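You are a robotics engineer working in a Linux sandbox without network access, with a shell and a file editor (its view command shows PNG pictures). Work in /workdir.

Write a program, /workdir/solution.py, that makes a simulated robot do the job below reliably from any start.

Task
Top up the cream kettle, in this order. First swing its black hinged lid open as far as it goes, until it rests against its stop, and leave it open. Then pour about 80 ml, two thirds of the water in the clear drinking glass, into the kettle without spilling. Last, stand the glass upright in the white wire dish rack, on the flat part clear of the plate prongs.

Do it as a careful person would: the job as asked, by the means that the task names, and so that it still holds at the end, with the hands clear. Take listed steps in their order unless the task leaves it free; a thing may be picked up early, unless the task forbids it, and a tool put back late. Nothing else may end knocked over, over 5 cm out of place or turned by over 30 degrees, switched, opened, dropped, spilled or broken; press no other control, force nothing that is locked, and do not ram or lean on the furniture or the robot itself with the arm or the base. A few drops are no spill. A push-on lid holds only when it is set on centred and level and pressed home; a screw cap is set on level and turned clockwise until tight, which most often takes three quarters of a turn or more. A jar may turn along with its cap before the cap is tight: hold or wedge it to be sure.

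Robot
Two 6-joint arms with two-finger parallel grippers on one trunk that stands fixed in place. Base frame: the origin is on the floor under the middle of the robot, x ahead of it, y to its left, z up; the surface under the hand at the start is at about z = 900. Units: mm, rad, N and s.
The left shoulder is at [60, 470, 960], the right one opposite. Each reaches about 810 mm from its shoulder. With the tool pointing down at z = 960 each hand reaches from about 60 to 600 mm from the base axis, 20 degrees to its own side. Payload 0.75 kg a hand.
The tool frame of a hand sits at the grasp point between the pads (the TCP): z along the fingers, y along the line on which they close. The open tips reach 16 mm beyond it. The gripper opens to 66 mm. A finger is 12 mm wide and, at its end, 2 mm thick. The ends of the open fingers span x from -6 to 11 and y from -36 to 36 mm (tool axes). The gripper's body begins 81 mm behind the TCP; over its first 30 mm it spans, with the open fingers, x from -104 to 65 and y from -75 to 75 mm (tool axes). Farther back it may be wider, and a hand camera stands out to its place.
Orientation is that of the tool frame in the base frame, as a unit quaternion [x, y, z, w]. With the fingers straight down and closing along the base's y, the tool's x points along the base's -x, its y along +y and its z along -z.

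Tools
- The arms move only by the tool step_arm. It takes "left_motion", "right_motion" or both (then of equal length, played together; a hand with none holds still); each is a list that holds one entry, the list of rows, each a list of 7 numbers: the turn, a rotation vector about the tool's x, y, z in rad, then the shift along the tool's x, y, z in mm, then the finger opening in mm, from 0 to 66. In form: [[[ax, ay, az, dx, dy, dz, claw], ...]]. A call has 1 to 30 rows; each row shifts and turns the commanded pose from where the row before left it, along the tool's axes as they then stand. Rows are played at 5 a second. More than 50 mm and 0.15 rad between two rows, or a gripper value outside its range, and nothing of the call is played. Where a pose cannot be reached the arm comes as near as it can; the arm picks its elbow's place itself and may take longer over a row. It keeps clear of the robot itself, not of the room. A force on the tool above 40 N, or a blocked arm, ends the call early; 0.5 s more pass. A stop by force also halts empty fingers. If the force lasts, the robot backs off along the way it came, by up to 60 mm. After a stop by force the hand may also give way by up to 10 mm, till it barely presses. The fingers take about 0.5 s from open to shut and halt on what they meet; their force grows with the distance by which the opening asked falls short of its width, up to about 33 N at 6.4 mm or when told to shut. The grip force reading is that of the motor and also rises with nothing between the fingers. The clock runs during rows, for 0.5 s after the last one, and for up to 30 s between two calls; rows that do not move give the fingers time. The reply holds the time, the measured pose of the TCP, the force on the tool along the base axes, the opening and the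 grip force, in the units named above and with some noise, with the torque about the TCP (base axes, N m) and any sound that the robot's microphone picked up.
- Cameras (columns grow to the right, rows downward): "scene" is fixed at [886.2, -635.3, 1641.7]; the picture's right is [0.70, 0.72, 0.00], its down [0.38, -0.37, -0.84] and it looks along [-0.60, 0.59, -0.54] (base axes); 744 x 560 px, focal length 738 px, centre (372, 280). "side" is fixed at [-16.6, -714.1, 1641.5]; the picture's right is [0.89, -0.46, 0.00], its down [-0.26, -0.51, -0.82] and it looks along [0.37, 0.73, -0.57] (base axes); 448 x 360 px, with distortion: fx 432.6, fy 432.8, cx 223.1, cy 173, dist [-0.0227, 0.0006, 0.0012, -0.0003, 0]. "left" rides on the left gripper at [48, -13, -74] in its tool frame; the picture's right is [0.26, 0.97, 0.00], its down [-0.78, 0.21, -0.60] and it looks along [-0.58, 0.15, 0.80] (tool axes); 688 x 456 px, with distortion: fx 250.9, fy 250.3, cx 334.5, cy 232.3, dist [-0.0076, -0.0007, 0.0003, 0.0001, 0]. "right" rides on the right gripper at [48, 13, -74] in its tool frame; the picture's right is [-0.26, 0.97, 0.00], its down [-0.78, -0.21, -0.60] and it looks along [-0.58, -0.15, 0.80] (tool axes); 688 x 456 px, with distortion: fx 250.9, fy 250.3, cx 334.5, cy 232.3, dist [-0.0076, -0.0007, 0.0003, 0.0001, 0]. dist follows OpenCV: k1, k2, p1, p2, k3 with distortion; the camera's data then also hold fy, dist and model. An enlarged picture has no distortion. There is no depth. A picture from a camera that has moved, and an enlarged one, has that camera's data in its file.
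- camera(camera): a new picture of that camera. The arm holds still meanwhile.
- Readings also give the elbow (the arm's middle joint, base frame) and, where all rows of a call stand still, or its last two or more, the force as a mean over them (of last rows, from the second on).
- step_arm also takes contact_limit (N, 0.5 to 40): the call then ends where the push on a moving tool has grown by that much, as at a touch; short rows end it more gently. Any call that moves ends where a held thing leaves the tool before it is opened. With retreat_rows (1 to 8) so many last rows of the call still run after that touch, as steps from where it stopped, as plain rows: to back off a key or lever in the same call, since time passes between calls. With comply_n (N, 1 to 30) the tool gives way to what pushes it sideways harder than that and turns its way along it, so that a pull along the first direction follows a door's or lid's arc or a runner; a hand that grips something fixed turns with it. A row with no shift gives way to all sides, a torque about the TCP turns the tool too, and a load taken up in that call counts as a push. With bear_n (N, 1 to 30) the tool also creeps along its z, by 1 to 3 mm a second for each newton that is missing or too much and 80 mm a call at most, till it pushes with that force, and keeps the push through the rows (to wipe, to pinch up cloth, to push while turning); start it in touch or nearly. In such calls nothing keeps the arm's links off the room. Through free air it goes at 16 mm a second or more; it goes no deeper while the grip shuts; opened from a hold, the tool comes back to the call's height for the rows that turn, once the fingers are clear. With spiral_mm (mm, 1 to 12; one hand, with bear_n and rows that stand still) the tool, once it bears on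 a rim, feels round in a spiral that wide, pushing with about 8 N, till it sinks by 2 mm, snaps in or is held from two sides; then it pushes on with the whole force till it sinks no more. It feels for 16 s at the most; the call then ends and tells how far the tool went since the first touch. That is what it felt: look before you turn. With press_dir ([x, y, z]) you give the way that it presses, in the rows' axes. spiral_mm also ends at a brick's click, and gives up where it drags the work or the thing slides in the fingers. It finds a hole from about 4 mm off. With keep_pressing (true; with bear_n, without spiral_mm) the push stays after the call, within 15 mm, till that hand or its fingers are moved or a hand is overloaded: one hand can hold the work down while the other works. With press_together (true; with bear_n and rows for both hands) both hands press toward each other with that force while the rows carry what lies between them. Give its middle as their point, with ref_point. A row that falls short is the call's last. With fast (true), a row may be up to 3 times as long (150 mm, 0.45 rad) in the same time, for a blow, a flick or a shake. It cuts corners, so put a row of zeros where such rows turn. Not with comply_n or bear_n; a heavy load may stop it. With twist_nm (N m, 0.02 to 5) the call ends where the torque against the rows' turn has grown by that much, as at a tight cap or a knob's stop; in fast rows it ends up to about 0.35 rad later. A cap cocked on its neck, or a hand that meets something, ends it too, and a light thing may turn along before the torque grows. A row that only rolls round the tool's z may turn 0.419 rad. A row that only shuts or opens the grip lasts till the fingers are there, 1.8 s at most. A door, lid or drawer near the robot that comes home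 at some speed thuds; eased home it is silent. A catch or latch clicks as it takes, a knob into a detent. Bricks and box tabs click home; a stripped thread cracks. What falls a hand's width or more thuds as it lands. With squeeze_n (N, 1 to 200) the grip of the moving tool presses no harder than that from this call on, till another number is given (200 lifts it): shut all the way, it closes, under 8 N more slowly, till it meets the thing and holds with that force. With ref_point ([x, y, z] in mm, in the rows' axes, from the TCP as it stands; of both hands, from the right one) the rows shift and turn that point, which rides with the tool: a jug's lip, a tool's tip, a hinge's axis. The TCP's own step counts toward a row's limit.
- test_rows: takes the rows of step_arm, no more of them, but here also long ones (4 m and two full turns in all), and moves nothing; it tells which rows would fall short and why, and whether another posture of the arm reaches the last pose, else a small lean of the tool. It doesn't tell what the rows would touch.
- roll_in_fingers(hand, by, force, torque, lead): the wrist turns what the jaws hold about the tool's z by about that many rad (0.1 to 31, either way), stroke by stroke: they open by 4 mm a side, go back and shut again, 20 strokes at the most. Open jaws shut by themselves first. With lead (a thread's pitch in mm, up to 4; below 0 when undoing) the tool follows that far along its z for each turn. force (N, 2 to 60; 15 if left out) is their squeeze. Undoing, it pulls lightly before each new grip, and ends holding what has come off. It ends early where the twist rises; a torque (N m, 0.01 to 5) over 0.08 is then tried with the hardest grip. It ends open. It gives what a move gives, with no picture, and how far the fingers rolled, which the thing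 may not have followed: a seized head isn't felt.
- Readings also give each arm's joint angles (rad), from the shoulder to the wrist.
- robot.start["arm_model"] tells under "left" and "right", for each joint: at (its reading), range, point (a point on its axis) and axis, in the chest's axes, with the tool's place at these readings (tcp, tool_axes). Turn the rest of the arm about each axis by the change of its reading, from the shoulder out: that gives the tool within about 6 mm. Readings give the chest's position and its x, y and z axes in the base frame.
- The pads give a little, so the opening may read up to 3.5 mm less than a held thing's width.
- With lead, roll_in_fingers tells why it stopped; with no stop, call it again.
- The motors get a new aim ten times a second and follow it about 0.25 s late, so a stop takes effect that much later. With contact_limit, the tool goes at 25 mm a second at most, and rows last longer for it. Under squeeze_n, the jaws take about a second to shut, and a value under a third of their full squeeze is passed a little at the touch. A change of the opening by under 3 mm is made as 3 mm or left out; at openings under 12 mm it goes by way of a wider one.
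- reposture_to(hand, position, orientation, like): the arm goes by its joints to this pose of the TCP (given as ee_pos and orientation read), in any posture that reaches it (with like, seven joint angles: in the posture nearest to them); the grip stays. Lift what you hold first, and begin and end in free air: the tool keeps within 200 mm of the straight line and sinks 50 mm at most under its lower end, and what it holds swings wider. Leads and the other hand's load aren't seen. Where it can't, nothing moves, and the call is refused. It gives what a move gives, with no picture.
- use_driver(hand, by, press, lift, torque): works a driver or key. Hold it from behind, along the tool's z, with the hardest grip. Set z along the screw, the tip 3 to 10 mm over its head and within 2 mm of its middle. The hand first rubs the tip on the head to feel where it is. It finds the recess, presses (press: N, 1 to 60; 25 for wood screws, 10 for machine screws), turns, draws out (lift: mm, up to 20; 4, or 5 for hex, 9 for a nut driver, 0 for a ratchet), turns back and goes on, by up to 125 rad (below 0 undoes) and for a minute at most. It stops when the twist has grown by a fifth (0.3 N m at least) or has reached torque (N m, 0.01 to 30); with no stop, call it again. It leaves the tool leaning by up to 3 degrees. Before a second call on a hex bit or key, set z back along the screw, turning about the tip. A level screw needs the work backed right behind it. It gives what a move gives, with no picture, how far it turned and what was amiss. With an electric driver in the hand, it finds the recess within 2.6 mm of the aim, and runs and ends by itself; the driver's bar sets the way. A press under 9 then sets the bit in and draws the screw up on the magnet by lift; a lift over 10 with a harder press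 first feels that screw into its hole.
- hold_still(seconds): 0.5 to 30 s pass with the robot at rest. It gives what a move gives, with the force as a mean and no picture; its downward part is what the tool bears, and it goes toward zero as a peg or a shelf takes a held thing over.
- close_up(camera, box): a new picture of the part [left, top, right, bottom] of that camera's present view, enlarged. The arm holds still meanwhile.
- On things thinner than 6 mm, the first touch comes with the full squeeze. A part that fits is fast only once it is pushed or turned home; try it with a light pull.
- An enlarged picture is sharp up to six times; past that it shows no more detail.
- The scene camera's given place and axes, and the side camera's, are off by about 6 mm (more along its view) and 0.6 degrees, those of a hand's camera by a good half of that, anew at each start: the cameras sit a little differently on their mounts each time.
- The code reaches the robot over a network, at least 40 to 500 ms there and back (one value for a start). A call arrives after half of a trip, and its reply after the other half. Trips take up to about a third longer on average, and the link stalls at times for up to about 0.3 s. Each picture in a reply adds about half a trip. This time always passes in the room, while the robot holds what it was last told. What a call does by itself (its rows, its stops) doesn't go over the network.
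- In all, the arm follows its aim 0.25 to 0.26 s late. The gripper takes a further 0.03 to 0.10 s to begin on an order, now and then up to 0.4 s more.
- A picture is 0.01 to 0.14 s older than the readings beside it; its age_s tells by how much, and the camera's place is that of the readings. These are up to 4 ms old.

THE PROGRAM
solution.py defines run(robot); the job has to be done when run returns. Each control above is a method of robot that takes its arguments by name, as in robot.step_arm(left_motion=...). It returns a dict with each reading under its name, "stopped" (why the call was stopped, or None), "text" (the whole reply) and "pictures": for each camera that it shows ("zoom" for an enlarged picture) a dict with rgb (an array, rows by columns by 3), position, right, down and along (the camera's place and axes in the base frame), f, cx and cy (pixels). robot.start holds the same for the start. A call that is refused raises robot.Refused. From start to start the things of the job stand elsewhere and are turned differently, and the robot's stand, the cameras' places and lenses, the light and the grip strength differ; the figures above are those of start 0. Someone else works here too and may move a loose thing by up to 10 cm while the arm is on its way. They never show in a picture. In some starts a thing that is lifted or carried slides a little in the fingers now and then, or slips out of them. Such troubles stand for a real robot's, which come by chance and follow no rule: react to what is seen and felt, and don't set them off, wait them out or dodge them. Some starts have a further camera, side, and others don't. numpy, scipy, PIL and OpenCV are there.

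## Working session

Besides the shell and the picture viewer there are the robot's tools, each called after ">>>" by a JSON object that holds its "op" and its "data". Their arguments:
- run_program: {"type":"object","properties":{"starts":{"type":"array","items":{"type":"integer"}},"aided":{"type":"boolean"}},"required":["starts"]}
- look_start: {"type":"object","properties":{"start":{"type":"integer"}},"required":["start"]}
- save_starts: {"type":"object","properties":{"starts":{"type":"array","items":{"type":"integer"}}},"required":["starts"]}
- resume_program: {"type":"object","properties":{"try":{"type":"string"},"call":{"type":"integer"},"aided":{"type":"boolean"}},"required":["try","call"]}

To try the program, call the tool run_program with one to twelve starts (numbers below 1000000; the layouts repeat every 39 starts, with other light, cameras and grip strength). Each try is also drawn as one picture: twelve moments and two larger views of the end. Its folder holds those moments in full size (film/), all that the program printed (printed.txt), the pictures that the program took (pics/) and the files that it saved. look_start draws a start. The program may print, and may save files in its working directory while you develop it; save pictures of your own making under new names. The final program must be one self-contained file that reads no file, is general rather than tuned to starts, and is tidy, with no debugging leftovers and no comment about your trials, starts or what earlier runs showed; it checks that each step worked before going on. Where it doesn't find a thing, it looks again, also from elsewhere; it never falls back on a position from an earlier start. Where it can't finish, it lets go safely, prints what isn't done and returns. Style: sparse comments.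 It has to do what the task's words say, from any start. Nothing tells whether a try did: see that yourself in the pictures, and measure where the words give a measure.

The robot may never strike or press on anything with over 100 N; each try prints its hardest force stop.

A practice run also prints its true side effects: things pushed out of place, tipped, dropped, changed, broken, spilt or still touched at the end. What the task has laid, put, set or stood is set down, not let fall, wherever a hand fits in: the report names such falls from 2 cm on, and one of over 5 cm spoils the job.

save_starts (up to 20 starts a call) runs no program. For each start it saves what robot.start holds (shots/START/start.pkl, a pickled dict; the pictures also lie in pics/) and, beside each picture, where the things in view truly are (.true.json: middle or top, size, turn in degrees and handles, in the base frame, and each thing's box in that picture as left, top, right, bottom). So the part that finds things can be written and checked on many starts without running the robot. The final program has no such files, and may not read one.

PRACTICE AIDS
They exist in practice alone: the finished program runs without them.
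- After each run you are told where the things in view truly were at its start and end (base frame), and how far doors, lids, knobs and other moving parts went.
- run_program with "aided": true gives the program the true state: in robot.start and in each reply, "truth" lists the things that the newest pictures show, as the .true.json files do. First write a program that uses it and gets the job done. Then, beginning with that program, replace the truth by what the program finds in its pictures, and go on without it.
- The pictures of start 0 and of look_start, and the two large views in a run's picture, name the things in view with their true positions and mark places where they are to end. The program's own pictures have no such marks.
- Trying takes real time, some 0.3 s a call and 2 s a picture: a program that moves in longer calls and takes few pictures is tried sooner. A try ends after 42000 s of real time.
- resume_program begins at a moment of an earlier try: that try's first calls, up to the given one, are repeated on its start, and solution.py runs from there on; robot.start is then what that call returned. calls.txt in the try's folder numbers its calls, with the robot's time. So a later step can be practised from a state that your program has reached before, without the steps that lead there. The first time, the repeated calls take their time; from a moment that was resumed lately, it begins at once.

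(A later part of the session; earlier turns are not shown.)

```bash
cd /workdir; sed -n 235,254p src/2_shapes.py; sed -n 1,32p src/3_vision.py; cat src/5_plan.py
```

```text
    A trickle would cling to the glass and drip off beside the kettle, so the pour is brisk and ends sharply.
    """
    onset = np.interp(volume, CAPACITY, TILTS)
    ready = onset - rad(12)

    def rows(last):
        out = np.linspace(ready + rad(2), last, 1 + int((last - ready) / rad(4)))
        return np.r_[ready, out, [last] * 3, np.arange(last - rad(8), ready, -rad(8)), ready, ready]

    def kept(last):
        left = volume
        for capacity in np.interp(-rows(last), -TILTS, CAPACITY):
            excess = max(left - capacity, 0)
            left -= excess - excess / (1 + WEIR * excess * ROW_TIME)
        return left

    return onset, rows(min(np.arange(onset, rad(95), rad(0.25)), key=lambda last: abs(kept(last) - keep)))


# ---------------------------------------------------------------- pictures

def sample(image, u):
    """Image values at pixel positions of any shape."""
    flat = u.reshape(-1, 2).astype(np.float32)
    flat = np.pad(flat, ((0, -len(flat) % 1024), (0, 0))).reshape(-1, 1024, 2)
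    values = cv2.remap(image, flat, None, cv2.INTER_LINEAR, borderMode=cv2.BORDER_REPLICATE)
    return values.reshape((-1,) + image.shape[2:])[:u[..., 0].size].reshape(u.shape[:-1] + image.shape[2:])


def camera_pose(picture):
    U, _, V = np.linalg.svd(np.column_stack([picture["right"], picture["down"], picture["along"]]))
    T = shift(picture["position"])
    T[:3, :3] = U @ V
    return T


class View:
    """A picture without distortion, with the joint angles and openings of both arms at its time."""

    def __init__(self, camera, picture, joints, openings):
        self.camera, self.joints, self.openings = camera, joints, openings
        self.told = camera_pose(picture)
        self.f, self.centre = picture["f"], np.array([picture["cx"], picture["cy"]])
        self.rgb = np.ascontiguousarray(picture["rgb"])
        if picture.get("dist") is not None:
            K = np.array([[self.f, 0, self.centre[0]], [0, self.f, self.centre[1]], [0, 0, 1]])
            lens = K.copy()
            lens[1, 1] = picture.get("fy", self.f)
            self.rgb = cv2.undistort(self.rgb, lens, np.array(picture["dist"], float), None, K)
        self.size = np.array(self.rgb.shape[1::-1])
        grey = self.rgb.astype(np.float32).mean(2)
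# ---------------------------------------------------------------- planning

OPEN, KNOB_GAP = 66.0, 50.0
STRETCHED = rad(66)
CUPBOARD = 450.0, 1500.0  # wall cupboards may hang beyond this x and z
EVERYTHING = ("counter", "kettle", "lid", "glass", "rack")


def all_but(*names):
    return [name for name in EVERYTHING if name not in names]


def clearance(world, side, q, opening, things=EVERYTHING, load=None, swing=None, first=0):
    """Least distance between the arm and the things; with `swing`, the fingertips hold the lid at those angles."""
    centres, radii = world.balls(side, q, opening, load)
    first = first if swing is None else 6
    centres, radii = centres[..., first:, :], radii[first:]
    gap = outside(CUPBOARD[0] - centres[..., 0], CUPBOARD[1] - centres[..., 2])
    if "counter" in things:
        gap = np.minimum(gap, centres[..., 2] - COUNTER)
    for name, distance in (("kettle", kettle_distance), ("glass", glass_distance), ("rack", rack_distance)):
        if name in things and name in world.known:
            gap = np.minimum(gap, distance(place(inv(world.pose(name)), centres)))
    if "lid" in things and "kettle" in world.known:
        p = place(inv(world.pose("kettle")), centres)
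        gap = np.minimum(gap, lid_distance(p, world["lid"][0]) if swing is None else lid_distance(p, swing[:, None], False) + 12)
    return (gap - radii).min(-1)


def ease(q):
    """How far paths of joint angles stay from the joints' ends and from sudden wrist turns, in rad."""
    return np.minimum(joint_room(q).min(-1), 1.2 - abs(np.diff(q, axis=-2)).max((-1, -2), initial=0))


def strain(q):
    """Cost of a nearly straight elbow, at which the joints' friction reads as a force that stops the arm."""
    return 3 * (np.clip(STRETCHED - q[..., 2], 0, None) / rad(10)) ** 2


def ranked(q, cost, room, wanted, count=6):
    """Costs and indices of the paths that the arm can follow without touching anything, best first."""
    cost = np.where(ease(q) > 0, cost + 40 * np.clip(0.25 - ease(q), 0, None) + strain(q).max(-1), np.inf)
    order, found = np.argsort(cost)[:np.isfinite(cost).sum()], []
    for k in range(0, len(order), 50):
        batch = order[k:k + 50]
        if len(found) >= count and cost[batch[0]] > found[count - 1][0]:
            break
        gap = room(batch)
        total = cost[batch] + 40 * np.clip(1 - gap / wanted, 0, None) ** 2
        found = sorted(found + list(zip(total[gap > 0], batch[gap > 0])))
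    return found[:count]


def between(a, b, n):
    """Poses on the straight way from a to b."""
    t = np.linspace(0, 1, n)[:, None]
    T = a @ twist(t * untwist(inv(a) @ b) * [1, 1, 1, 0, 0, 0])
    T[:, :3, 3] = a[:3, 3] + t * (b[:3, 3] - a[:3, 3])
    return T


def chain(corners, n, join=np.linspace):
    return np.concatenate([join(a, b, n) for a, b in zip(corners, corners[1:])])


def arms_apart(world, side, q, opening, other_q, other_opening):
    a, a_radii = world.balls(side, q, opening)
    b, b_radii = world.balls(OTHER[side], other_q, other_opening)
    squares = (a * a).sum(-1)[..., None] + (b * b).sum(-1)[..., None, :] - 2 * a @ np.swapaxes(b, -1, -2)
    return (np.sqrt(abs(squares)) - a_radii[:, None] - b_radii).min((-1, -2))


def polar(side, T):
    """A pose as seen from the shoulder: its turn, then its distance, bearing and height."""
    yaw = bearing(T[:3, 3] - SHOULDER[side])
    return untwist(spin(2, -yaw) @ shift(-SHOULDER[side]) @ T) + yaw * np.eye(6)[4]


def from_polar(side, s):
    return shift(SHOULDER[side]) @ spin(2, s[..., 4]) @ twist(s * [1, 1, 1, 1, 0, 1])


def plan_route(world, side, start, goal, opening, load, other):
    """Joint path between two postures: by the joints with an empty hand, round the shoulder with the glass upright."""
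    if load is None:
        a, b, jolt = start, goal, np.array([0.1, 0.12, 0.15, 0.1, 0.1, 0.1])
        leans = grid([0, 0.15, 0.3, 0.5, 0.8], [0, 0.15, 0.3, 0.5, 0.8])
        c, d = (end - lean[:, None] * np.eye(6)[1] for end, lean in zip((a, b), leans.T))
    else:
        a, b = (polar(side, world.tool(side, q) @ load) for q in (start, goal))
        jolt = np.array([0, 0, 0.15, 30, 0.06, 25])
        rise, *pulls = grid([0, 40, 90, 150, 210], [-60, 0, 70, 140], [-60, 0, 70, 140]).T
        c, d = (vec(*end[:3], end[3] - pull, end[4], max(a[5], b[5]) + rise) for end, pull in zip((a, b), pulls))
    corners = np.array(np.broadcast_arrays(a, c, (c + d) / 2, d, b))

    def free(q):
        return np.minimum(clearance(world, side, q, opening, load=load), arms_apart(world, side, q, opening, other.q, other.opening))

    def room(q):
        """The ends may lie close to something; in between the path has to keep its distance."""
        tips = forward(side, q)[..., :3, 3]
        allowed = np.minimum(*[free(end) - 3 + 0.2 * norm(tips - tips[:, [k]]) for end, k in ((start, 0), (goal, -1))])
        return (free(q) + np.clip(30 - allowed, 0, None)).min(-1) - 15

    random = np.random.default_rng(0)
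    for _ in range(12):
        q = chain(corners, 10).swapaxes(0, 1)
        if load is not None:
            q = world.joints(side, from_polar(side, q) @ inv(load))
        easy = ease(q) - min(joint_room(start) - 0.05, 0)
        gap = 100 * easy - 100
        gap[easy > 0] = room(q[easy > 0])
        order = np.argsort(abs(np.diff(q, axis=1)).sum(1) @ [2, 2, 2, 0.5, 0.5, 0.5] + strain(q).max(-1)
                           + 40 * np.clip(0.25 - easy, 0, None) + 60 * np.clip(1 - gap / 20, 0, None) ** 2)
        if gap[order[0]] > 8 and strain(q[order[0]]).max() < strain(np.array([start, goal])).max() + 3:
            break
        corners = np.tile(corners[:, order[:4]], (1, 15, 1))
        corners[1:-1, 4:] += jolt * random.normal(size=(3, 56, 6))
    return q[order[0]] if gap[order[0]] > 0 else None


def plan_lookout(world, side, start, point, distance, pitch, roll):
    """A posture near `start` from which the hand's camera sees a point, past the kettle."""
    options = grid(rad(np.arange(-90, 91, 15)), rad([-12, 0, 12, 24]), rad([-20, 0, 20]), [0.8, 1, 1.25, 1.5])
    tools = aim(point, bearing(point - SHOULDER[side]) + options[:, 0], pitch + options[:, 1], roll + options[:, 2])
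    tools = tools @ shift(-distance * options[:, 3:] * EZ)
    q = world.joints(side, tools)[:, None]
    cost = abs(options[:, :3]) @ [1, 6, 3] + 8 * abs(options[:, 3] - 1) + 0.3 * abs(q[:, 0] - start).sum(1)
    if "kettle" in world.known and norm((point - world.pose("kettle")[:3, 3])[:2]) > 60:
        p = place(inv(world.pose("kettle")), np.linspace(point, place(tools, np.array([[48, 0, -74.0]]))[:, 0], 20))
        cost += np.clip(45 - np.minimum(kettle_distance(p), lid_distance(p, world["lid"][0])).min(0), 0, None)
    best = ranked(q, cost, lambda i: np.minimum(clearance(world, side, q[i, 0], OPEN) - 25, tools[i, 2, 3] - COUNTER - 170), 30)
    return q[best[0][1], 0] if best else None


def knob_path(world, grip, share, angles):
    """Tool poses on the knob; the tool turns by a `share` of the lid's angle and the knob pivots by the rest."""
    knob = place(lid_pose(angles), KNOB[None])[..., 0, :]
    return world.pose("kettle") @ shift(knob) @ spin(1, share * np.asarray(angles)) @ grip


def plan_lid(world, side):
    """Costs, grips on the knob and shares of the turn with which this arm can swing the lid open."""
    options = grid(rad(np.arange(0, 360, 10)), rad(np.arange(15, 76, 10)), [0.3, 0.65, 1])
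    grips = aim([0, 0, 0], options[:, 0], options[:, 1]) @ shift(-6 * EZ)
    angles = np.linspace(world["lid"][0], LID_OPEN + rad(4), 8)
    swing = knob_path(world, grips[:, None], options[:, 2:], angles)
    q = world.joints(side, np.concatenate([swing[:, :1] @ shift(-90 * EZ), swing, swing[:, -1:] @ shift(-50 * EZ)], 1))
    cost = 4 * (1 - options[:, 2]) + 3 * abs(options[:, 1] - rad(40)) + 0.5 * abs(np.diff(q, axis=1)).sum((1, 2))
    angles = np.r_[angles[0], angles, angles[-1]]
    best = ranked(q, cost, lambda i: clearance(world, side, q[i], KNOB_GAP, swing=angles).min(-1), 22, 60)
    return [(cost, grips[i], options[i, 2]) for cost, i in best]


def plan_press(world, side):
    """Costs and tool poses, in the kettle's frame, that lay the shut fingers on the rim beside the spout."""
    options = grid([1, -1], rad(np.arange(-120, 11, 10)), rad(np.arange(15, 46, 7.5)))
    rests = aim(SPOUT_RIM * vec(1, options[:, 0], 1), options[:, 0] * options[:, 1], options[:, 2]) @ shift([-11, 0, -3])
    q = world.joints(side, shift(np.array([[70], [35], [0]]) * EZ) @ (world.pose("kettle") @ rests)[:, None])
    tips = place(rests, np.array([[0, 0, 16.0], [8, 0, 16]]))
    cost = (8 * abs(options[:, 2] - rad(22)) + 3 * abs(options[:, 1] + rad(70)) + abs(q[:, 0, 3])
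            + np.clip(tips[..., 0].max(1) + 8 - LID_CUT, 0, None))
    best = ranked(q, cost, lambda i: clearance(world, side, q[i], 0, first=12).min(-1), 10, 30)
    return [(cost, rests[i]) for cost, i in best]


def plan_opening(world):
    """The arm for the knob, its grip and share of the turn, and the other hand's rest on the rim."""
    best = np.inf, None
    for side in SHOULDER:
        swings, rests = plan_lid(world, side), plan_press(world, OTHER[side])
        for (cost, grip, share), (extra, rest) in sorted(itertools.product(swings, rests), key=lambda p: p[0][0] + p[1][0])[:400]:
            if cost + extra > best[0]:
                break
            path = knob_path(world, grip, share, np.linspace(0, LID_OPEN, 4))
            q = world.joints(side, np.concatenate([path[:1] @ shift(-60 * EZ), path]))
            pressing = world.joints(OTHER[side], shift(np.array([[[0]], [[40]]]) * EZ) @ world.pose("kettle") @ rest)
            gap = arms_apart(world, side, q, KNOB_GAP, pressing, 0).min()
            cost += extra + 40 * np.clip(1 - gap / 12, 0, None) ** 2
            if gap > 0 and cost < best[0]:
                best = cost, (side, grip, share, rest)
    return best


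def glass_grip(pitch, height):
    """Tool pose on the glass, in the frame of the glass."""
    return aim(np.asarray(height)[..., None] * EZ, 0, pitch) @ shift(3 * EZ)


CARRY_GRIPS = [(0, glass_grip(rad(pitch), height)) for pitch, height in ((25, 58), (38, 58), (52, 57), (65, 55))]


def plan_stand(world, side, spot, grip):
    """Costs and poses of the upright glass at a spot, turned so that this hand can take it there or leave it."""
    stands = shift(spot) @ spin(2, bearing(spot - SHOULDER[side]) + rad(np.arange(-75, 76, 5)))
    tools = (stands @ grip)[:, None]
    lift = shift(np.linspace(0, 120, 7)[:, None] * EZ) @ tools
    q = world.joints(side, np.concatenate([tools @ shift(np.linspace(-100, -20, 5)[:, None] * EZ), lift], 1))

    def room(i):
        return np.minimum(clearance(world, side, q[i, :6], OPEN, all_but("glass")).min(-1),
                          clearance(world, side, q[i, 5:], OPEN, all_but("glass", "counter"), inv(grip)).min(-1))

    cost = 2 * abs(np.diff(q, axis=1)).sum((1, 2)) + 2 * abs(q[:, 5, 3])
    return [(cost, stands[i]) for cost, i in ranked(q, cost, room, 25)]


def pour_path(world, pour, tilts, onset):
    """Poses of the glass as it tilts over the kettle's rim; water runs from the tilt `onset` on.

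    `pour` holds the hand's heading, the direction of the pour and some extra height.
    """
    heading, direction, extra = (np.asarray(v)[..., None] for v in np.moveaxis(pour, -1, 0))
    running = np.clip(tilts, onset - rad(3), rad(72))
    drop = (17 + 38 * np.cos(running)) / np.sin(running)
    back = np.maximum(22, 60 - (drop * np.sin(tilts) - 17) / np.maximum(np.cos(tilts), 0.1)) + 20 * np.clip(1 - tilts / running, 0, 1)
    lip = world.pose("kettle")[:3, 3] + (KETTLE_TOP + drop + extra)[..., None] * EZ - back[..., None] * compass(direction)
    return shift(lip) @ spin(2, direction) @ spin(1, tilts) @ shift([-RIM_R, 0, -GLASS_H]) @ spin(2, heading - direction)


def plan_pour(world, side, load, onset, tilts):
    """Costs and parameters of the pours that this arm can make."""
    options = grid(rad(np.arange(-70, 71, 10)), rad(np.r_[-135:-40:15, 45:140:15]), [0, 8, 18, 30, 45])
    heading = bearing(world.pose("kettle")[:3, 3] - SHOULDER[side]) + options[:, 0]
    pours = vec(heading, heading + options[:, 1], options[:, 2])
    q = world.joints(side, pour_path(world, pours, np.linspace(0, max(tilts), 9), onset) @ inv(load))
    cost = 0.3 * options[:, 2] + 4 * abs(np.cos(options[:, 1])) + 0.5 * abs(np.diff(q, axis=1)).sum((1, 2)) + abs(q[:, 0, 3])
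    best = ranked(q, cost, lambda i: clearance(world, side, q[i], 58, all_but("glass"), load).min(-1) - 4, 14)
    return [(cost, pours[i]) for cost, i in best[:8]]


def rack_path(world, berth, heights):
    """Poses of the glass above a place in the rack, leaning back while it is high.

    `berth` holds x and y in the rack's frame, the hand's heading and the lean.
    """
    x, y, heading, lean = (np.asarray(v)[..., None] for v in np.moveaxis(berth, -1, 0))
    foot = shift(vec(x, y, RACK_FLOOR + heights) - 0.3 * np.clip(heights - 70, 0, None)[..., None] * compass(heading))
    return world.pose("rack") @ foot @ spin(2, heading) @ spin(1, -lean * np.clip((heights - 40) / 90, 0, 1))


def plan_berth(world, load):
    """Costs and places between two wires of the rack's flat part where the left hand can leave the glass."""
    bays = [(a + b) / 2 for a, b in zip(RACK_WIRES, RACK_WIRES[1:]) if b - a < 35]
    facing = bearing(world.pose("rack")[:3, 3] - SHOULDER["left"]) - world["rack"][2]
    berths = grid([-95, -80, -68, -57], bays, facing + rad(np.arange(-50, 61, 10)), rad([0, 14, 26]))
    tools = rack_path(world, berths, np.linspace(130, 0, 6)) @ inv(load)
    q = world.joints("left", np.concatenate([tools, tools[:, -1:] @ shift(np.array([[-25], [-50]]) * EZ)], 1))
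    cost = (0.1 * abs(berths[:, 0] + 75) + 0.01 * abs(berths[:, 1]) + 8 * berths[:, 3]
            + 0.5 * abs(np.diff(q, axis=1)).sum((1, 2)) + abs(q[:, 0, 3]))

    def room(i):
        return np.minimum(clearance(world, "left", q[i], OPEN, all_but("glass")).min(-1),
                          clearance(world, "left", q[i, :4], OPEN, all_but("glass"), load).min(-1) + 6) - 3

    return [(cost, berths[i]) for cost, i in ranked(q, cost, room, 18)[:8]]


def cheapest(options):
    return min(options, key=lambda option: option[0], default=(np.inf, None))


def grip_options(world, side, purpose):
    """Costs of the grips with which this arm can pour (`purpose` holds the tilts) or fill the rack."""
    if purpose == "rack":
        shapes = ((70, 55), (65, 55), (60, 56), (60, 63), (55, 63), (68, 70), (50, 70), (65, 78), (58, 80), (55, 86), (48, 90))
        grips = [glass_grip(rad(pitch), height) for pitch, height in shapes]
        costs = [cheapest(plan_berth(world, inv(grip)))[0] + 1.3 * (grip[2, 3] - 52) for grip in grips]  # a deep grip is safer
    else:
        grips = [glass_grip(rad(pitch), height) for pitch, height in ((15, 63), (20, 59), (25, 58), (32, 58))]
        costs = [cheapest(plan_pour(world, side, inv(grip), *purpose))[0] for grip in grips]
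    return [(cost, grip) for cost, grip in zip(costs, grips) if cost < np.inf]


def plan_take(world, side, spot, grips):
    """Cost, and the grip and the glass's pose, for the best way to take the glass at a spot."""
    return cheapest((cost + extra, (grip, stand)) for cost, grip in grips for extra, stand in plan_stand(world, side, spot, grip)[:1])


def plan_spot(world, spots, users):
    """Cost and place for the glass that suits all `users`, each an arm with its grips; the first spot is preferred."""
    best = np.inf, None
    for spot in sorted(spots, key=lambda spot: norm(spot - spots[0])):
        cost = 0.01 * norm(spot - spots[0]) + 4 * (spot is not spots[0])
        for side, grips in users:
            if cost < best[0]:
                cost += plan_take(world, side, spot, grips)[0]
        best = cheapest([best, (cost, spot)])
    return best
```

```bash
cd /workdir; cat src/6_rig.py; cat dev/spy.py; cat dev/t13.py
```

```text
# ---------------------------------------------------------------- driving the robot

FREE, CARRY, SLOW = 30.0, 20.0, 7.0  # paces in mm a row
GIVE = rad([0.4, 0.33, 0.23, 1.25, 0.75, 1.0])  # of the joints, per N m
SAG = 0.4  # the share of the arm's weight that its motors don't make up for
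SLACK, SLACK_UNDER_LOAD = rad([0.13, 0.52, 0.35, 0.12, 0.13, 0.12]), rad([0, 0.06, 0, 0, 0, 0])


class Arm:
    """Readings and command of one arm. Its joints sag and stick, so the command has to lead them."""

    def __init__(self, side, reply):
        self.side, self.claw = side, OPEN
        self.read(reply)
        self.command, self.in_step = self.pose, False
        self.mount = inv(self.pose) @ camera_pose(reply["pictures"][side])
        self.home = self.q
        self.trim, self.slack, self.payload = np.zeros(6), SLACK, 0.0

    def read(self, reply):
        self.angles, self.opening = reply[self.side + "_joint angles"], reply[self.side + "_gripper_width"]
        self.pose = shift(reply[self.side + "_ee_pos"])
        self.pose[:3, :3] = Rotation.from_quat(reply[self.side + "_orientation"]).as_matrix()
        self.q = inverse(self.side, self.pose)

    def lead(self, q, push=0.0, force=(0, 0, 0)):
        """The command that brings the joints to q when they move in the directions `push`, and bears with a force."""
        elbow, wrist, tool = links(self.side, q + np.vstack([np.zeros(6), 1e-3 * np.eye(6)]))
        hand, tip = place(tool, np.array([[-10, 0, -120.0]]))[:, 0], tool[:, :3, 3]
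        energy = 9.8 * (elbow + 0.9 * wrist + 1.1 * hand + self.payload * tip)[:, 2]
        weight, effort = energy[1:] - energy[0], (tip[1:] - tip[0]) @ force
        friction = push * (self.slack + SLACK_UNDER_LOAD * abs(weight))
        return forward(self.side, q + self.trim + GIVE * (effort + SAG * weight) + friction)

    def learn(self, error, push):
        self.trim = np.clip(self.trim + 0.5 * error, -0.03, 0.03)
        self.slack = np.clip(self.slack + 0.3 * error * push, 0.3 * SLACK, 2.5 * SLACK)


class Rig:
    """The robot together with what is known of its surroundings."""

    def __init__(self, robot):
        self.robot, self.world = robot, World()
        self.arms = {side: Arm(side, robot.start) for side in SHOULDER}

    def read(self, reply):
        for arm in self.arms.values():
            arm.read(reply)
        return reply

    def tool(self, side):
        return self.world.tool(side, self.arms[side].q)

    def load(self, side):
        return self.world.load() if self.world.hand == side else None

    def play(self, side, commands):
        arm, rows = self.arms[side], []
        if not arm.in_step:
            self.resync(side)
        for command in commands:
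            step = untwist(inv(arm.command) @ command)
            way = between(arm.command, command, 2 + int(max(norm(step[:3]) / 0.14, norm(step[3:]) / 45)))
            rows += [[*map(float, row), arm.claw] for row in untwist(inv(way[:-1]) @ way[1:])]
            arm.command = command
        for k in range(0, len(rows), 30):
            reply = self.read(self.robot.step_arm(**{side + "_motion": [rows[k:k + 30]]}))
            if reply["stopped"]:
                for each in self.arms.values():
                    each.command, each.in_step = each.pose, False
                raise Stopped(f"the {side} arm was stopped ({reply['stopped']})")

    def follow(self, side, path):
        """Play joint angles, one set a row; returns the directions in which the joints last moved."""
        arm, commands = self.arms[side], []
        last, push = arm.q, np.zeros(6)
        for q in path:
            last, push = q, np.clip(push + (q - last) / rad(0.15), -1, 1)
            commands.append(arm.lead(q, push))
        self.play(side, commands)
        if self.miss(side, last) > 35:
            arm.command, arm.in_step = arm.pose, False
            raise Trouble(f"the {side} arm did not get where it was sent")
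        return push

    def go(self, side, path, pace, learn=True):
        """Follow joint angles; a stop with the elbow nearly straight may be mere friction, so the move is taken up again."""
        arm, path = self.arms[side], np.atleast_2d(path)
        for tries_left in (3, 2, 1, 0):
            try:
                return self.sweep(side, np.vstack([arm.q, path]), pace, learn)
            except Stopped:
                if not tries_left or arm.q[2] > STRETCHED - rad(8):
                    raise
                path, pace = path[min(norm(path - arm.q).argmin() + 1, len(path) - 1):], min(pace / 2, SLOW)

    def sweep(self, side, path, pace, learn):
        """Play a joint path, starting and ending softly."""
        arm = self.arms[side]
        poses = forward(side, path)
        steps = untwist(inv(poses[:-1]) @ poses[1:])
        length = np.r_[0, np.cumsum(np.maximum(norm(steps[:, 3:]), 260 * norm(steps[:, :3])) + 1e-6)]
        parts = int(np.ceil(1.5 * length[-1] / pace / 26))
        t = np.linspace(0, 1, 2 + int(1.5 * length[-1] / pace / parts))[1:]
        for k in range(parts):
            along = (k + np.r_[t * t * (3 - 2 * t), 1, 1]) / parts * length[-1]
            push = self.follow(side, vec(*[np.interp(along, length, c) for c in path.T]))
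        error = path[-1] - arm.q
        if abs(error).max() > rad(2):
            arm.in_step = arm.in_step and not learn
        elif learn:
            arm.learn(error, push)

    def miss(self, side, q):
        error = untwist(inv(self.arms[side].pose) @ forward(side, q))
        return max(norm(error[3:]), 150 * norm(error[:3]))

    def glide(self, side, poses, pace, learn=True):
        """Move the tool straight from one true pose to the next."""
        self.go(side, self.world.joints(side, chain([self.tool(side), *poses], 5, between)[1:]), pace, learn)

    def settle(self, side, pose, within=1.2):
        q = self.world.joints(side, pose)
        for _ in range(5):
            if self.miss(side, q) > within:
                self.go(side, q, SLOW)

    def resync(self, side):
        """Rows build on the robot's own last command; this makes it known again."""
        arm = self.arms[side]
        arm.trim, arm.in_step = np.zeros(6), True
        command = arm.lead(arm.q)
        with suppress(self.robot.Refused):
            self.read(self.robot.reposture_to(hand=side, position=command[:3, 3].tolist(), like=arm.angles,
                                              orientation=Rotation.from_matrix(command[:3, :3]).as_quat().tolist()))
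            arm.command = command

    def route(self, side, goal):
        arm = self.arms[side]
        route = plan_route(self.world, side, arm.q, goal, arm.opening, self.load(side), self.arms[OTHER[side]])
        if route is None:
            raise Trouble(f"no free way for the {side} arm")
        return route

    def travel(self, side, goal):
        """Go to a posture through free air."""
        self.go(side, self.route(side, goal), FREE if self.world.hand != side else CARRY)
        if not self.arms[side].in_step:
            self.go(side, goal, SLOW)

    def bear(self, side, q, forces):
        """Push from the posture q, with one force a row."""
        self.play(side, [self.arms[side].lead(q, force=force) for force in forces])

    def relax(self, side):
        self.bear(side, self.arms[side].q, np.zeros((2, 3)))

    def grip(self, side, claw):
        arm = self.arms[side]
        arm.claw = claw
        self.play(side, [arm.command if arm.in_step else arm.lead(arm.q)] * 5)
        return arm.opening

    def view(self, camera, picture):
        joints = {side: arm.q for side, arm in self.arms.items()}
        if camera in self.arms:
            joints[camera] = inverse(camera, camera_pose(picture) @ inv(self.arms[camera].mount))
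        return View(camera, picture, joints, {side: arm.opening for side, arm in self.arms.items()})

    def shoot(self, camera, point=None, radius=None):
        """A new view, enlarged round a point if one is given."""
        if point is None:
            return self.view(camera, self.robot.camera(camera=camera)["pictures"][camera])
        whole = dict(self.robot.start["pictures"][camera])
        size = np.array(whole["rgb"].shape[1::-1])
        if camera in self.arms:
            eye = self.tool(camera) @ self.arms[camera].mount @ twist(self.world[camera + " lens"])
        else:
            eye = camera_pose(whole) @ twist(self.world[camera])
        p = place(inv(eye), np.array([point]))[0]
        half = size * np.clip(whole["f"] * radius / max(p[2], 1) / size[1], 1 / 12, 1 / 2)
        middle = np.clip([whole["cx"], whole["cy"]] + whole["f"] * p[:2] / max(p[2], 1), half, size - half)
        box = [int(round(v)) for v in (*(middle - half), *(middle + half))]
        return self.view(camera, self.robot.close_up(camera=camera, box=box)["pictures"]["zoom"])




# ---- development logging
import pickle,time,traceback
np.set_printoptions(precision=1,suppress=True,linewidth=200)
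VIEWS=[];LOG=[];OUT=open('log.txt','w')
class Spy:
    def __init__(s,robot): s.r=robot; s.start=robot.start; s.Refused=robot.Refused; s.truth={t['name']:t for t in robot.start.get('truth') or []}; s.n=0; s.calls=0; s.t=0
    def __getattr__(s,k):
        def f(**kw):
            r=getattr(s.r,k)(**kw); s.truth.update({t['name']:t for t in r.get('truth') or []}); s.calls+=1; s.t=r.get('time_s',s.t)
            if k in('camera','close_up'): s.n+=1
            else:
                odd=[l for l in r['text'].split('\n') if l.strip() and not l.startswith(('left_','right_','time_s','chest','truth','left joints','right joints','stops so far'))]
                if odd: log('REPLY',' | '.join(odd)[:300])
                if JOB: LOG.append((s.calls,k,list(kw)[0],{a:(x.command,x.trim,x.slack,r[a+'_ee_pos'],r[a+'_orientation'],r[a+'_wrist_force'],r[a+'_gripper_width']) for a,x in JOB[0].arms.items()},s.truth.get('drinking glass')))
            return r
        return f
SPY=None; JOB=[]
_init=Job.__init__
def init(self,r): _init(self,r); JOB.append(self)
Job.__init__=init
def log(*a): print(f'[{SPY.calls:3d} {SPY.t:4.0f}]',*[f'{x:.2f}' if isinstance(x,float) else x for x in a],file=OUT,flush=True)
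def state(job):
    t=SPY.truth; w=job.world; o=[]
    if 'kettle' in t and 'kettle lid' in t:
        k=t['kettle']; a=rad(k['yaw']); o+=['K',(w['kettle'][:2]-(np.array(k['centre'][:2])-31*np.array([np.cos(a),np.sin(a)]))).round(),round(np.degrees(wrap(w['kettle'][2]-a))),'lid',t['kettle lid']['now'],round(np.degrees(w['lid'][0]))]
    if 'drinking glass' in t:
        g=t['drinking glass']
        if w.hand: G=job.tool(w.hand)@w.load(); o+=['H',job.middle('held')-g['centre'],'tilt',g['tilt'],round(np.degrees(np.arccos(G[2,2])),1),np.degrees(w['held'][:2]),w['held'][3:]]
        else: o+=['G',w['glass']-g['centre'][:2],g['centre'],g['tilt']]
    return o
def traced(owner,name,show=lambda r:r):
    f=getattr(owner,name) if owner else globals()[name]
    def g(*a,**k):
        t=time.process_time()
        try: r=f(*a,**k)
        except Trouble as e: log(name,'TROUBLE',e); raise
        if name=='plan_pour' and not a[0].hand or name=='bear' and not np.any(a[3]): return r
        log(name,*[x for x in a if isinstance(x,(str,int))],'->',(a[3][-1],a[0].arms[a[1]].pose[:3,3]) if name=='bear' else show(r),f'cpu {time.process_time()-t:.0f}',*(state(a[0]) if owner and name not in('observe','bear','resync') else [])); return r
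    if owner: setattr(owner,name,g)
    else: globals()[name]=g
for n in 'bear find study_kettle read_lid review_lid regroup swing_lid pull_knob press_on water take lift drop_hold check_hold set_down fetch pour rack_glass grip resync'.split(): traced(Job,n)
traced(None,'water_level',lambda r:np.round(r,2).tolist()); traced(None,'bare_spots',len); traced(None,'located',lambda r:r is not None); traced(None,'plan_spot'); traced(None,'plan_opening',lambda r:(round(r[0]),r[1] and r[1][0],r[1] and r[1][2]))
traced(None,'grip_options',lambda r:[round(c) for c,_ in r])
_shoot=Rig.shoot
def shoot(self,*a):
    v=_shoot(self,*a); v.n=SPY.n; v.zoom=len(a)>1; return v
Rig.shoot=shoot
_obs=Job.observe; _fit=World.fitted
def observe(self,view,names=THINGS):
    before=self.world.copy().__dict__; got=[]
    def fitted(w,*a):
        r=_fit(w,*a); got.append(r[1]); return r
    World.fitted=fitted
    try: r=_obs(self,view,names)
    finally: World.fitted=_fit
    n=getattr(view,'n',0); tag=traceback.extract_stack()[-2].name
    if n: VIEWS.append((n,tag,view.camera,view.joints,view.openings,before,dict(SPY.truth)))
    log('  see',n,view.camera+'*'*getattr(view,'zoom',0),tag,*[f'{k} {x:.2f}'+('' if k in r else '!') for k,x in (got[0] if got else {}).items()]); return r
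Job.observe=observe
_held=held_in
def held_in(w,views,score):
    r=_held(w,views,score)
    if score==0.15:
        for v in views: VIEWS.append((v.n,'check_hold',v.camera,v.joints,v.openings,w.copy().__dict__,dict(SPY.truth)))
    return r
_settle=Rig.settle
def settle(self,side,pose,within=1.2):
    n=SPY.calls; _settle(self,side,pose,within)
    if SPY.calls-n>2: log('  settle',side,SPY.calls-n,np.degrees(self.world.joints(side,pose)-self.arms[side].q),np.degrees(self.arms[side].trim),self.arms[side].slack/SLACK)
Rig.settle=settle
traced(None,'plan_pour',lambda r:[(round(c),round(np.degrees(wrap(p[1]-p[0]))),int(p[2])) for c,p in r[:1]])
_run=run
def run(robot):
    global SPY
    SPY=Spy(robot); t=time.process_time()
    try: _run(SPY)
    finally: pickle.dump((LOG,VIEWS),open('log.pkl','wb')); log('cpu',time.process_time()-t)
from t12 import *
rows=[]
for run in sys.argv[2:]:
    w,vs=gather(run); w0=w.copy(); w0.reset('lid',0.0); t0=time.process_time()
    k=sum(v.camera not in SHOULDER for v in vs)
    votes=sum(bare_votes(w0,v) for v in vs[:k+1]); votes=np.clip(votes,-2,2)+bare_votes(w,vs[-1])
    sp=np.array(bare_spots(w,votes)); edge=w['rack'][0]-433
    print(run,len(sp),'min x-edge',(sp[1:,0].min()-edge).round() if len(sp)>1 else None,'y',sp[:,1].min(),sp[:,1].max(),f'{time.process_time()-t0:.1f}s',flush=True)
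    im=np.dstack([np.clip(128+50*votes,0,255)]*3).astype(np.uint8)
    for p in sp: im[int((p[0]-170)/5),int((p[1]+200)/5)]=(255,0,0)
    im=cv2.resize(im[::-1,::-1],None,fx=2,fy=2,interpolation=0); cv2.putText(im,run[9:],(5,15),0,.5,(0,160,0),2); rows.append(im)
mont(rows,sys.argv[1],4)
```

```bash
cd /workdir; sed -n 1,270p src/7_job.py
```

```text
# ---------------------------------------------------------------- the job

THINGS = ("rack", "kettle", "lid", "glass", "fingers")
WANTED_ML, WANTED_SHARE, LEEWAY_ML = 80.0, 2 / 3, 15.0
PIVOT, SLIDE = np.r_[rad([1, 4, 0]), 0, 0, 0], np.r_[rad([0.7, 6, 0]), 3, 0.5, 14]  # how the glass may move in the fingers
SEARCH_POSTURES = [("left", [-0.71, -0.43, 1.29, 0.12, 1.9, -0.1]), ("right", [0.77, -0.35, 1.26, 0.09, 1.75, -0.15]),
                   ("left", [-0.9, -0.1, 0.95, 0.1, 1.9, 0.3]), ("left", [-0.3, -0.35, 1.2, 0, 1.9, -0.3]),
                   ("right", [1.1, -0.1, 0.95, 0, 1.85, 0])]


class Job(Rig):
    def __init__(self, robot):
        super().__init__(robot)
        self.fixed = [camera for camera in ("scene", "side") if camera in robot.start["pictures"]]
        self.votes, self.spots = 0, []  # where the counter is bare, and where the glass may be set down
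        self.doubts = set()  # what has to be searched for before the job goes on
        self.full = None  # the water in the glass before any was poured

    # ------------------------------------------------------------ looking

    def observe(self, view, names=THINGS):
        """Take in a picture; returns the things that it shows where they were thought to be."""
        world = self.world
        present = world.known | {"body"} | ({"fingers"} if view.camera in self.arms and view.camera != world.hand else set())
        names = [name for name in names if name in present]
        if view.camera in self.arms:
            world.loosen(view.camera, 0.06 * SPREADS[view.camera])
        while names:
            fitted, shares = world.fitted(view, names)
            names = [name for name in shares if shares[name] > ENOUGH[name]]
            if len(names) == len(shares):
                self.world = fitted
                break
        return names

    def middle(self, name):
        if name == "held":
            return place(self.tool(self.world.hand) @ self.world.load(), 56 * EZ[None])[0]
        return self.world.pose(name)[:3, 3] + {"kettle": 140, "glass": 56, "rack": 60}[name] * EZ

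    def close_up(self, camera, name):
        return self.shoot(camera, self.middle(name), {"kettle": 190, "rack": 260}.get(name, 80))

    def look_from(self, side, name, roll=0.0):
        """Bring a hand's camera over a thing; returns the picture, or None if it can't get there."""
        distance, pitch = (150, 58) if name == "glass" else (240, 42)
        point = self.middle(name)
        q = plan_lookout(self.world, side, self.arms[side].q, point, distance, rad(pitch), roll)
        if q is None:
            return None
        self.travel(side, q)
        return self.shoot(side)

    def still_there(self, name, side):
        """Whether the hand's camera or a fixed one shows the thing at its known place."""
        if name in self.observe(self.shoot(side)):
            return True
        return any(name in self.observe(self.close_up(camera, name)) for camera in self.fixed)

    def check_kettle(self, side):
        if not self.still_there("kettle", side):
            self.doubts.add("kettle")
            raise Trouble("the kettle is not where it was")

    def search_views(self, missing):
        """Lists of pictures of the counter from ever more places, enlarged where the glass may be."""
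        views = [self.shoot("scene")]
        self.world.reset("scene")
        self.observe(views[0])
        for side, posture in SEARCH_POSTURES:
            if side != self.world.hand:
                self.park(OTHER[side])
                self.travel(side, np.array(posture))
                views = views[:1] + views[1:][-1:] + [self.shoot(side)]
                self.observe(views[-1])
                yield views
                for view in views[-1], views[0]:
                    for spot in likely_spots(self.world, view, "glass", 0, 2) if missing == ["glass"] else []:
                        yield [self.shoot(camera, spot + 56 * EZ, 110) for camera in (side, "scene")]

    def find(self, *names):
        """Search the counter for things."""
        missing = list(names)
        self.world.known -= {*names, *(["lid"] if "kettle" in names else [])}
        if "glass" in names:
            self.world.floor = COUNTER
        for views in self.search_views(missing):
            for name in list(missing):
                for turn in rad([0, 180, 90, 270]) if name == "rack" else [0]:
                    world = located(self.world, views, "body" if name == "kettle" else name, turn)
                    if world is not None:
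                        self.world = world
                        missing.remove(name)
                        break
            if not missing:
                break
        else:
            raise Trouble("could not find the " + " and the ".join(missing))
        if "kettle" in names:
            self.study_kettle(views[-1:])
        self.doubts -= set(names)

    def study_kettle(self, views):
        """Look at the kettle from both sides to tell where its handle is and how its lid stands."""
        for side in self.arms:
            if side != self.world.hand:
                self.park(OTHER[side])
                for roll in (0.5, -0.5):
                    view = self.look_from(side, "kettle", roll)
                    if view is not None:
                        self.observe(view, ["rack", "body", "glass", "fingers"])
                        views.append(view)
        views.append(self.close_up("scene", "kettle"))
        self.world["kettle"][2] = best_angle(self.world, views, "kettle", rad(np.arange(0, 360, 5)), ["ends"])
        self.world.loosen("kettle", [0.5, 0.5, 0.06])
        for view in views[::-1]:
            self.observe(view, ["kettle"])
        self.read_lid(views)

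    def read_lid(self, views):
        self.world.reset("lid", best_angle(self.world, views, "lid", rad(np.arange(0, 91, 3)), ["lid"]), [0.03])
        for view in views:
            self.observe(view, ["lid"])
        angle = self.world["lid"][0]
        self.world.reset("lid", np.clip(angle, 0, LID_OPEN if angle > rad(15) else rad(1.5)))  # a low lid drops shut

    def inspect_glass(self, side):
        """Look at the glass from above, searching for it if it is gone; returns the views that show it."""
        for _ in range(3):
            if "glass" not in self.world.known:
                self.find("glass")
            self.world.loosen("glass", [2, 2])
            for eye in (side, OTHER[side]):
                self.park(OTHER[eye])
                whole = self.look_from(eye, "glass")
                if whole is not None:
                    self.observe(whole)
                    near, far = (self.close_up(camera, "glass") for camera in (eye, "scene"))
                    if self.observe(near, ["glass"]):
                        views = [near, far] if self.observe(far, ["glass"]) else [near]
                        self.chart([whole, *map(self.shoot, self.fixed)])
                        self.park(OTHER[side])
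                        return views
                    break
            self.world.known.discard("glass")
        raise Trouble("could not get a clear view of the glass")

    def chart(self, views):
        self.votes = np.clip(self.votes, -2, 2) + sum(bare_votes(self.world, view) for view in views)
        self.spots = bare_spots(self.world, self.votes)

    def water(self):
        """How much water the standing glass holds."""
        readings = []
        for _ in range(3):
            readings += [water_level(self.world, view) for view in self.inspect_glass("left")]
            level, clarity = max(readings, key=lambda reading: reading[1])
            if clarity > 0.3:
                return volume_below(np.mean([z for z, c in readings if c > 0.6 * clarity and abs(z - level) < 4]) * EZ, 0)
        raise Trouble("could not see the water in the glass")

    # ------------------------------------------------------------ handling

    def park(self, side):
        arm = self.arms[side]
        if side != self.world.hand and self.miss(side, arm.home) > 20:
            self.travel(side, arm.home)

    def back_off(self, side, distance):
        self.glide(side, [self.tool(side) @ shift(-distance * EZ)], 2 * SLOW)

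    def reach(self, side, pose, within=1.2):
        self.glide(side, [pose], SLOW)
        self.settle(side, pose, within)

    def press_on(self, side, direction, limit):
        """Move in short steps until something stops the tool; returns whether it did."""
        start = self.tool(side)
        gone = 0.0
        for sent in np.arange(4, limit + 1, 4.0):
            self.glide(side, [shift(sent * direction) @ start], SLOW, False)
            before, gone = gone, (self.tool(side) - start)[:3, 3] @ direction
            if gone - before < 1.8 and sent - gone > 4.5:
                return True
        return False

    # ------------------------------------------------------------ the lid

    def open_lid(self):
        if not self.lid_is_open():
            self.doubts.add("lid")
            self.swing_lid()
            self.review_lid()
            if not self.lid_is_open():
                raise Trouble("the lid did not stay open")

    def lid_is_open(self):
        return self.world["lid"][0] > LID_OPEN - rad(7)

    def review_lid(self):
        for side in ("right", "left"):
            self.park(side)
            self.grip(side, OPEN)
        self.world.known.discard("lid")
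        self.world.loosen("kettle", [3, 3, 0.04])
        views = [self.close_up("scene", "kettle"), self.look_from("left", "kettle")]
        views = [view for view in views if view is not None]
        if sum("kettle" in self.observe(view) for view in views):
            self.read_lid(views)
        else:
            self.find("kettle")
        self.doubts -= {"kettle", "lid"}

    def swing_lid(self):
        """One hand holds the kettle down by its rim while the other takes the knob over."""
        plan = plan_opening(self.world)[1]
        if plan is None:
            raise Trouble("the knob is out of reach")
        side, grip, share, rest = plan
        helper, arm = OTHER[side], self.arms[side]

        def over_rim(height):
            return shift(height * EZ) @ self.world.pose("kettle") @ rest

        def at_knob(angle, back=0):
            return knob_path(self.world, grip, share, angle) @ shift(-back * EZ)

        self.park(side)
        arm.claw, self.arms[helper].claw = KNOB_GAP, 0.0
        self.travel(helper, self.world.joints(helper, over_rim(60)))
        self.check_kettle(helper)
        try:
            self.reach(helper, over_rim(12))
            shut = self.world["lid"][0]
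            self.travel(side, self.world.joints(side, at_knob(shut, 90)))
            self.check_kettle(side)
            if not self.press_on(helper, -EZ, 36):
                raise Trouble("the rim was not felt")
            self.bear(helper, self.arms[helper].q, -np.outer([10, 14, 18, 22, 22], EZ))
            self.world.loosen("kettle", [1.5, 1.5, 0.015])
            self.reach(side, at_knob(shut, 35))
            self.check_kettle(side)
            try:
                self.reach(side, at_knob(shut), 2)
                self.relax(side)
                if not 18 < self.grip(side, 0.0) < 27:
                    raise Trouble("the fingers missed the knob")
                self.pull_knob(side, at_knob, shut)
            finally:
                self.relax(side)
                self.grip(side, 38.0)
                self.back_off(side, 60)
        finally:
            self.relax(helper)
            self.glide(helper, [shift(30 * EZ) @ self.tool(helper)], SLOW)
            self.park(side)

    def pull_knob(self, side, at_knob, shut):
        arm = self.arms[side]

        def swung():
            x, _, z = place(inv(self.world.pose("kettle")) @ self.tool(side), 6 * EZ[None])[0] - HINGE
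            return np.arctan2(z, -x)

        def check():
            if arm.opening < 14:
                raise Trouble("the knob slipped out of the fingers")

        start, q = swung(), arm.q
        upward = self.world.pose("kettle")[:3, :3] @ unit([0.2, 0, 1])
```

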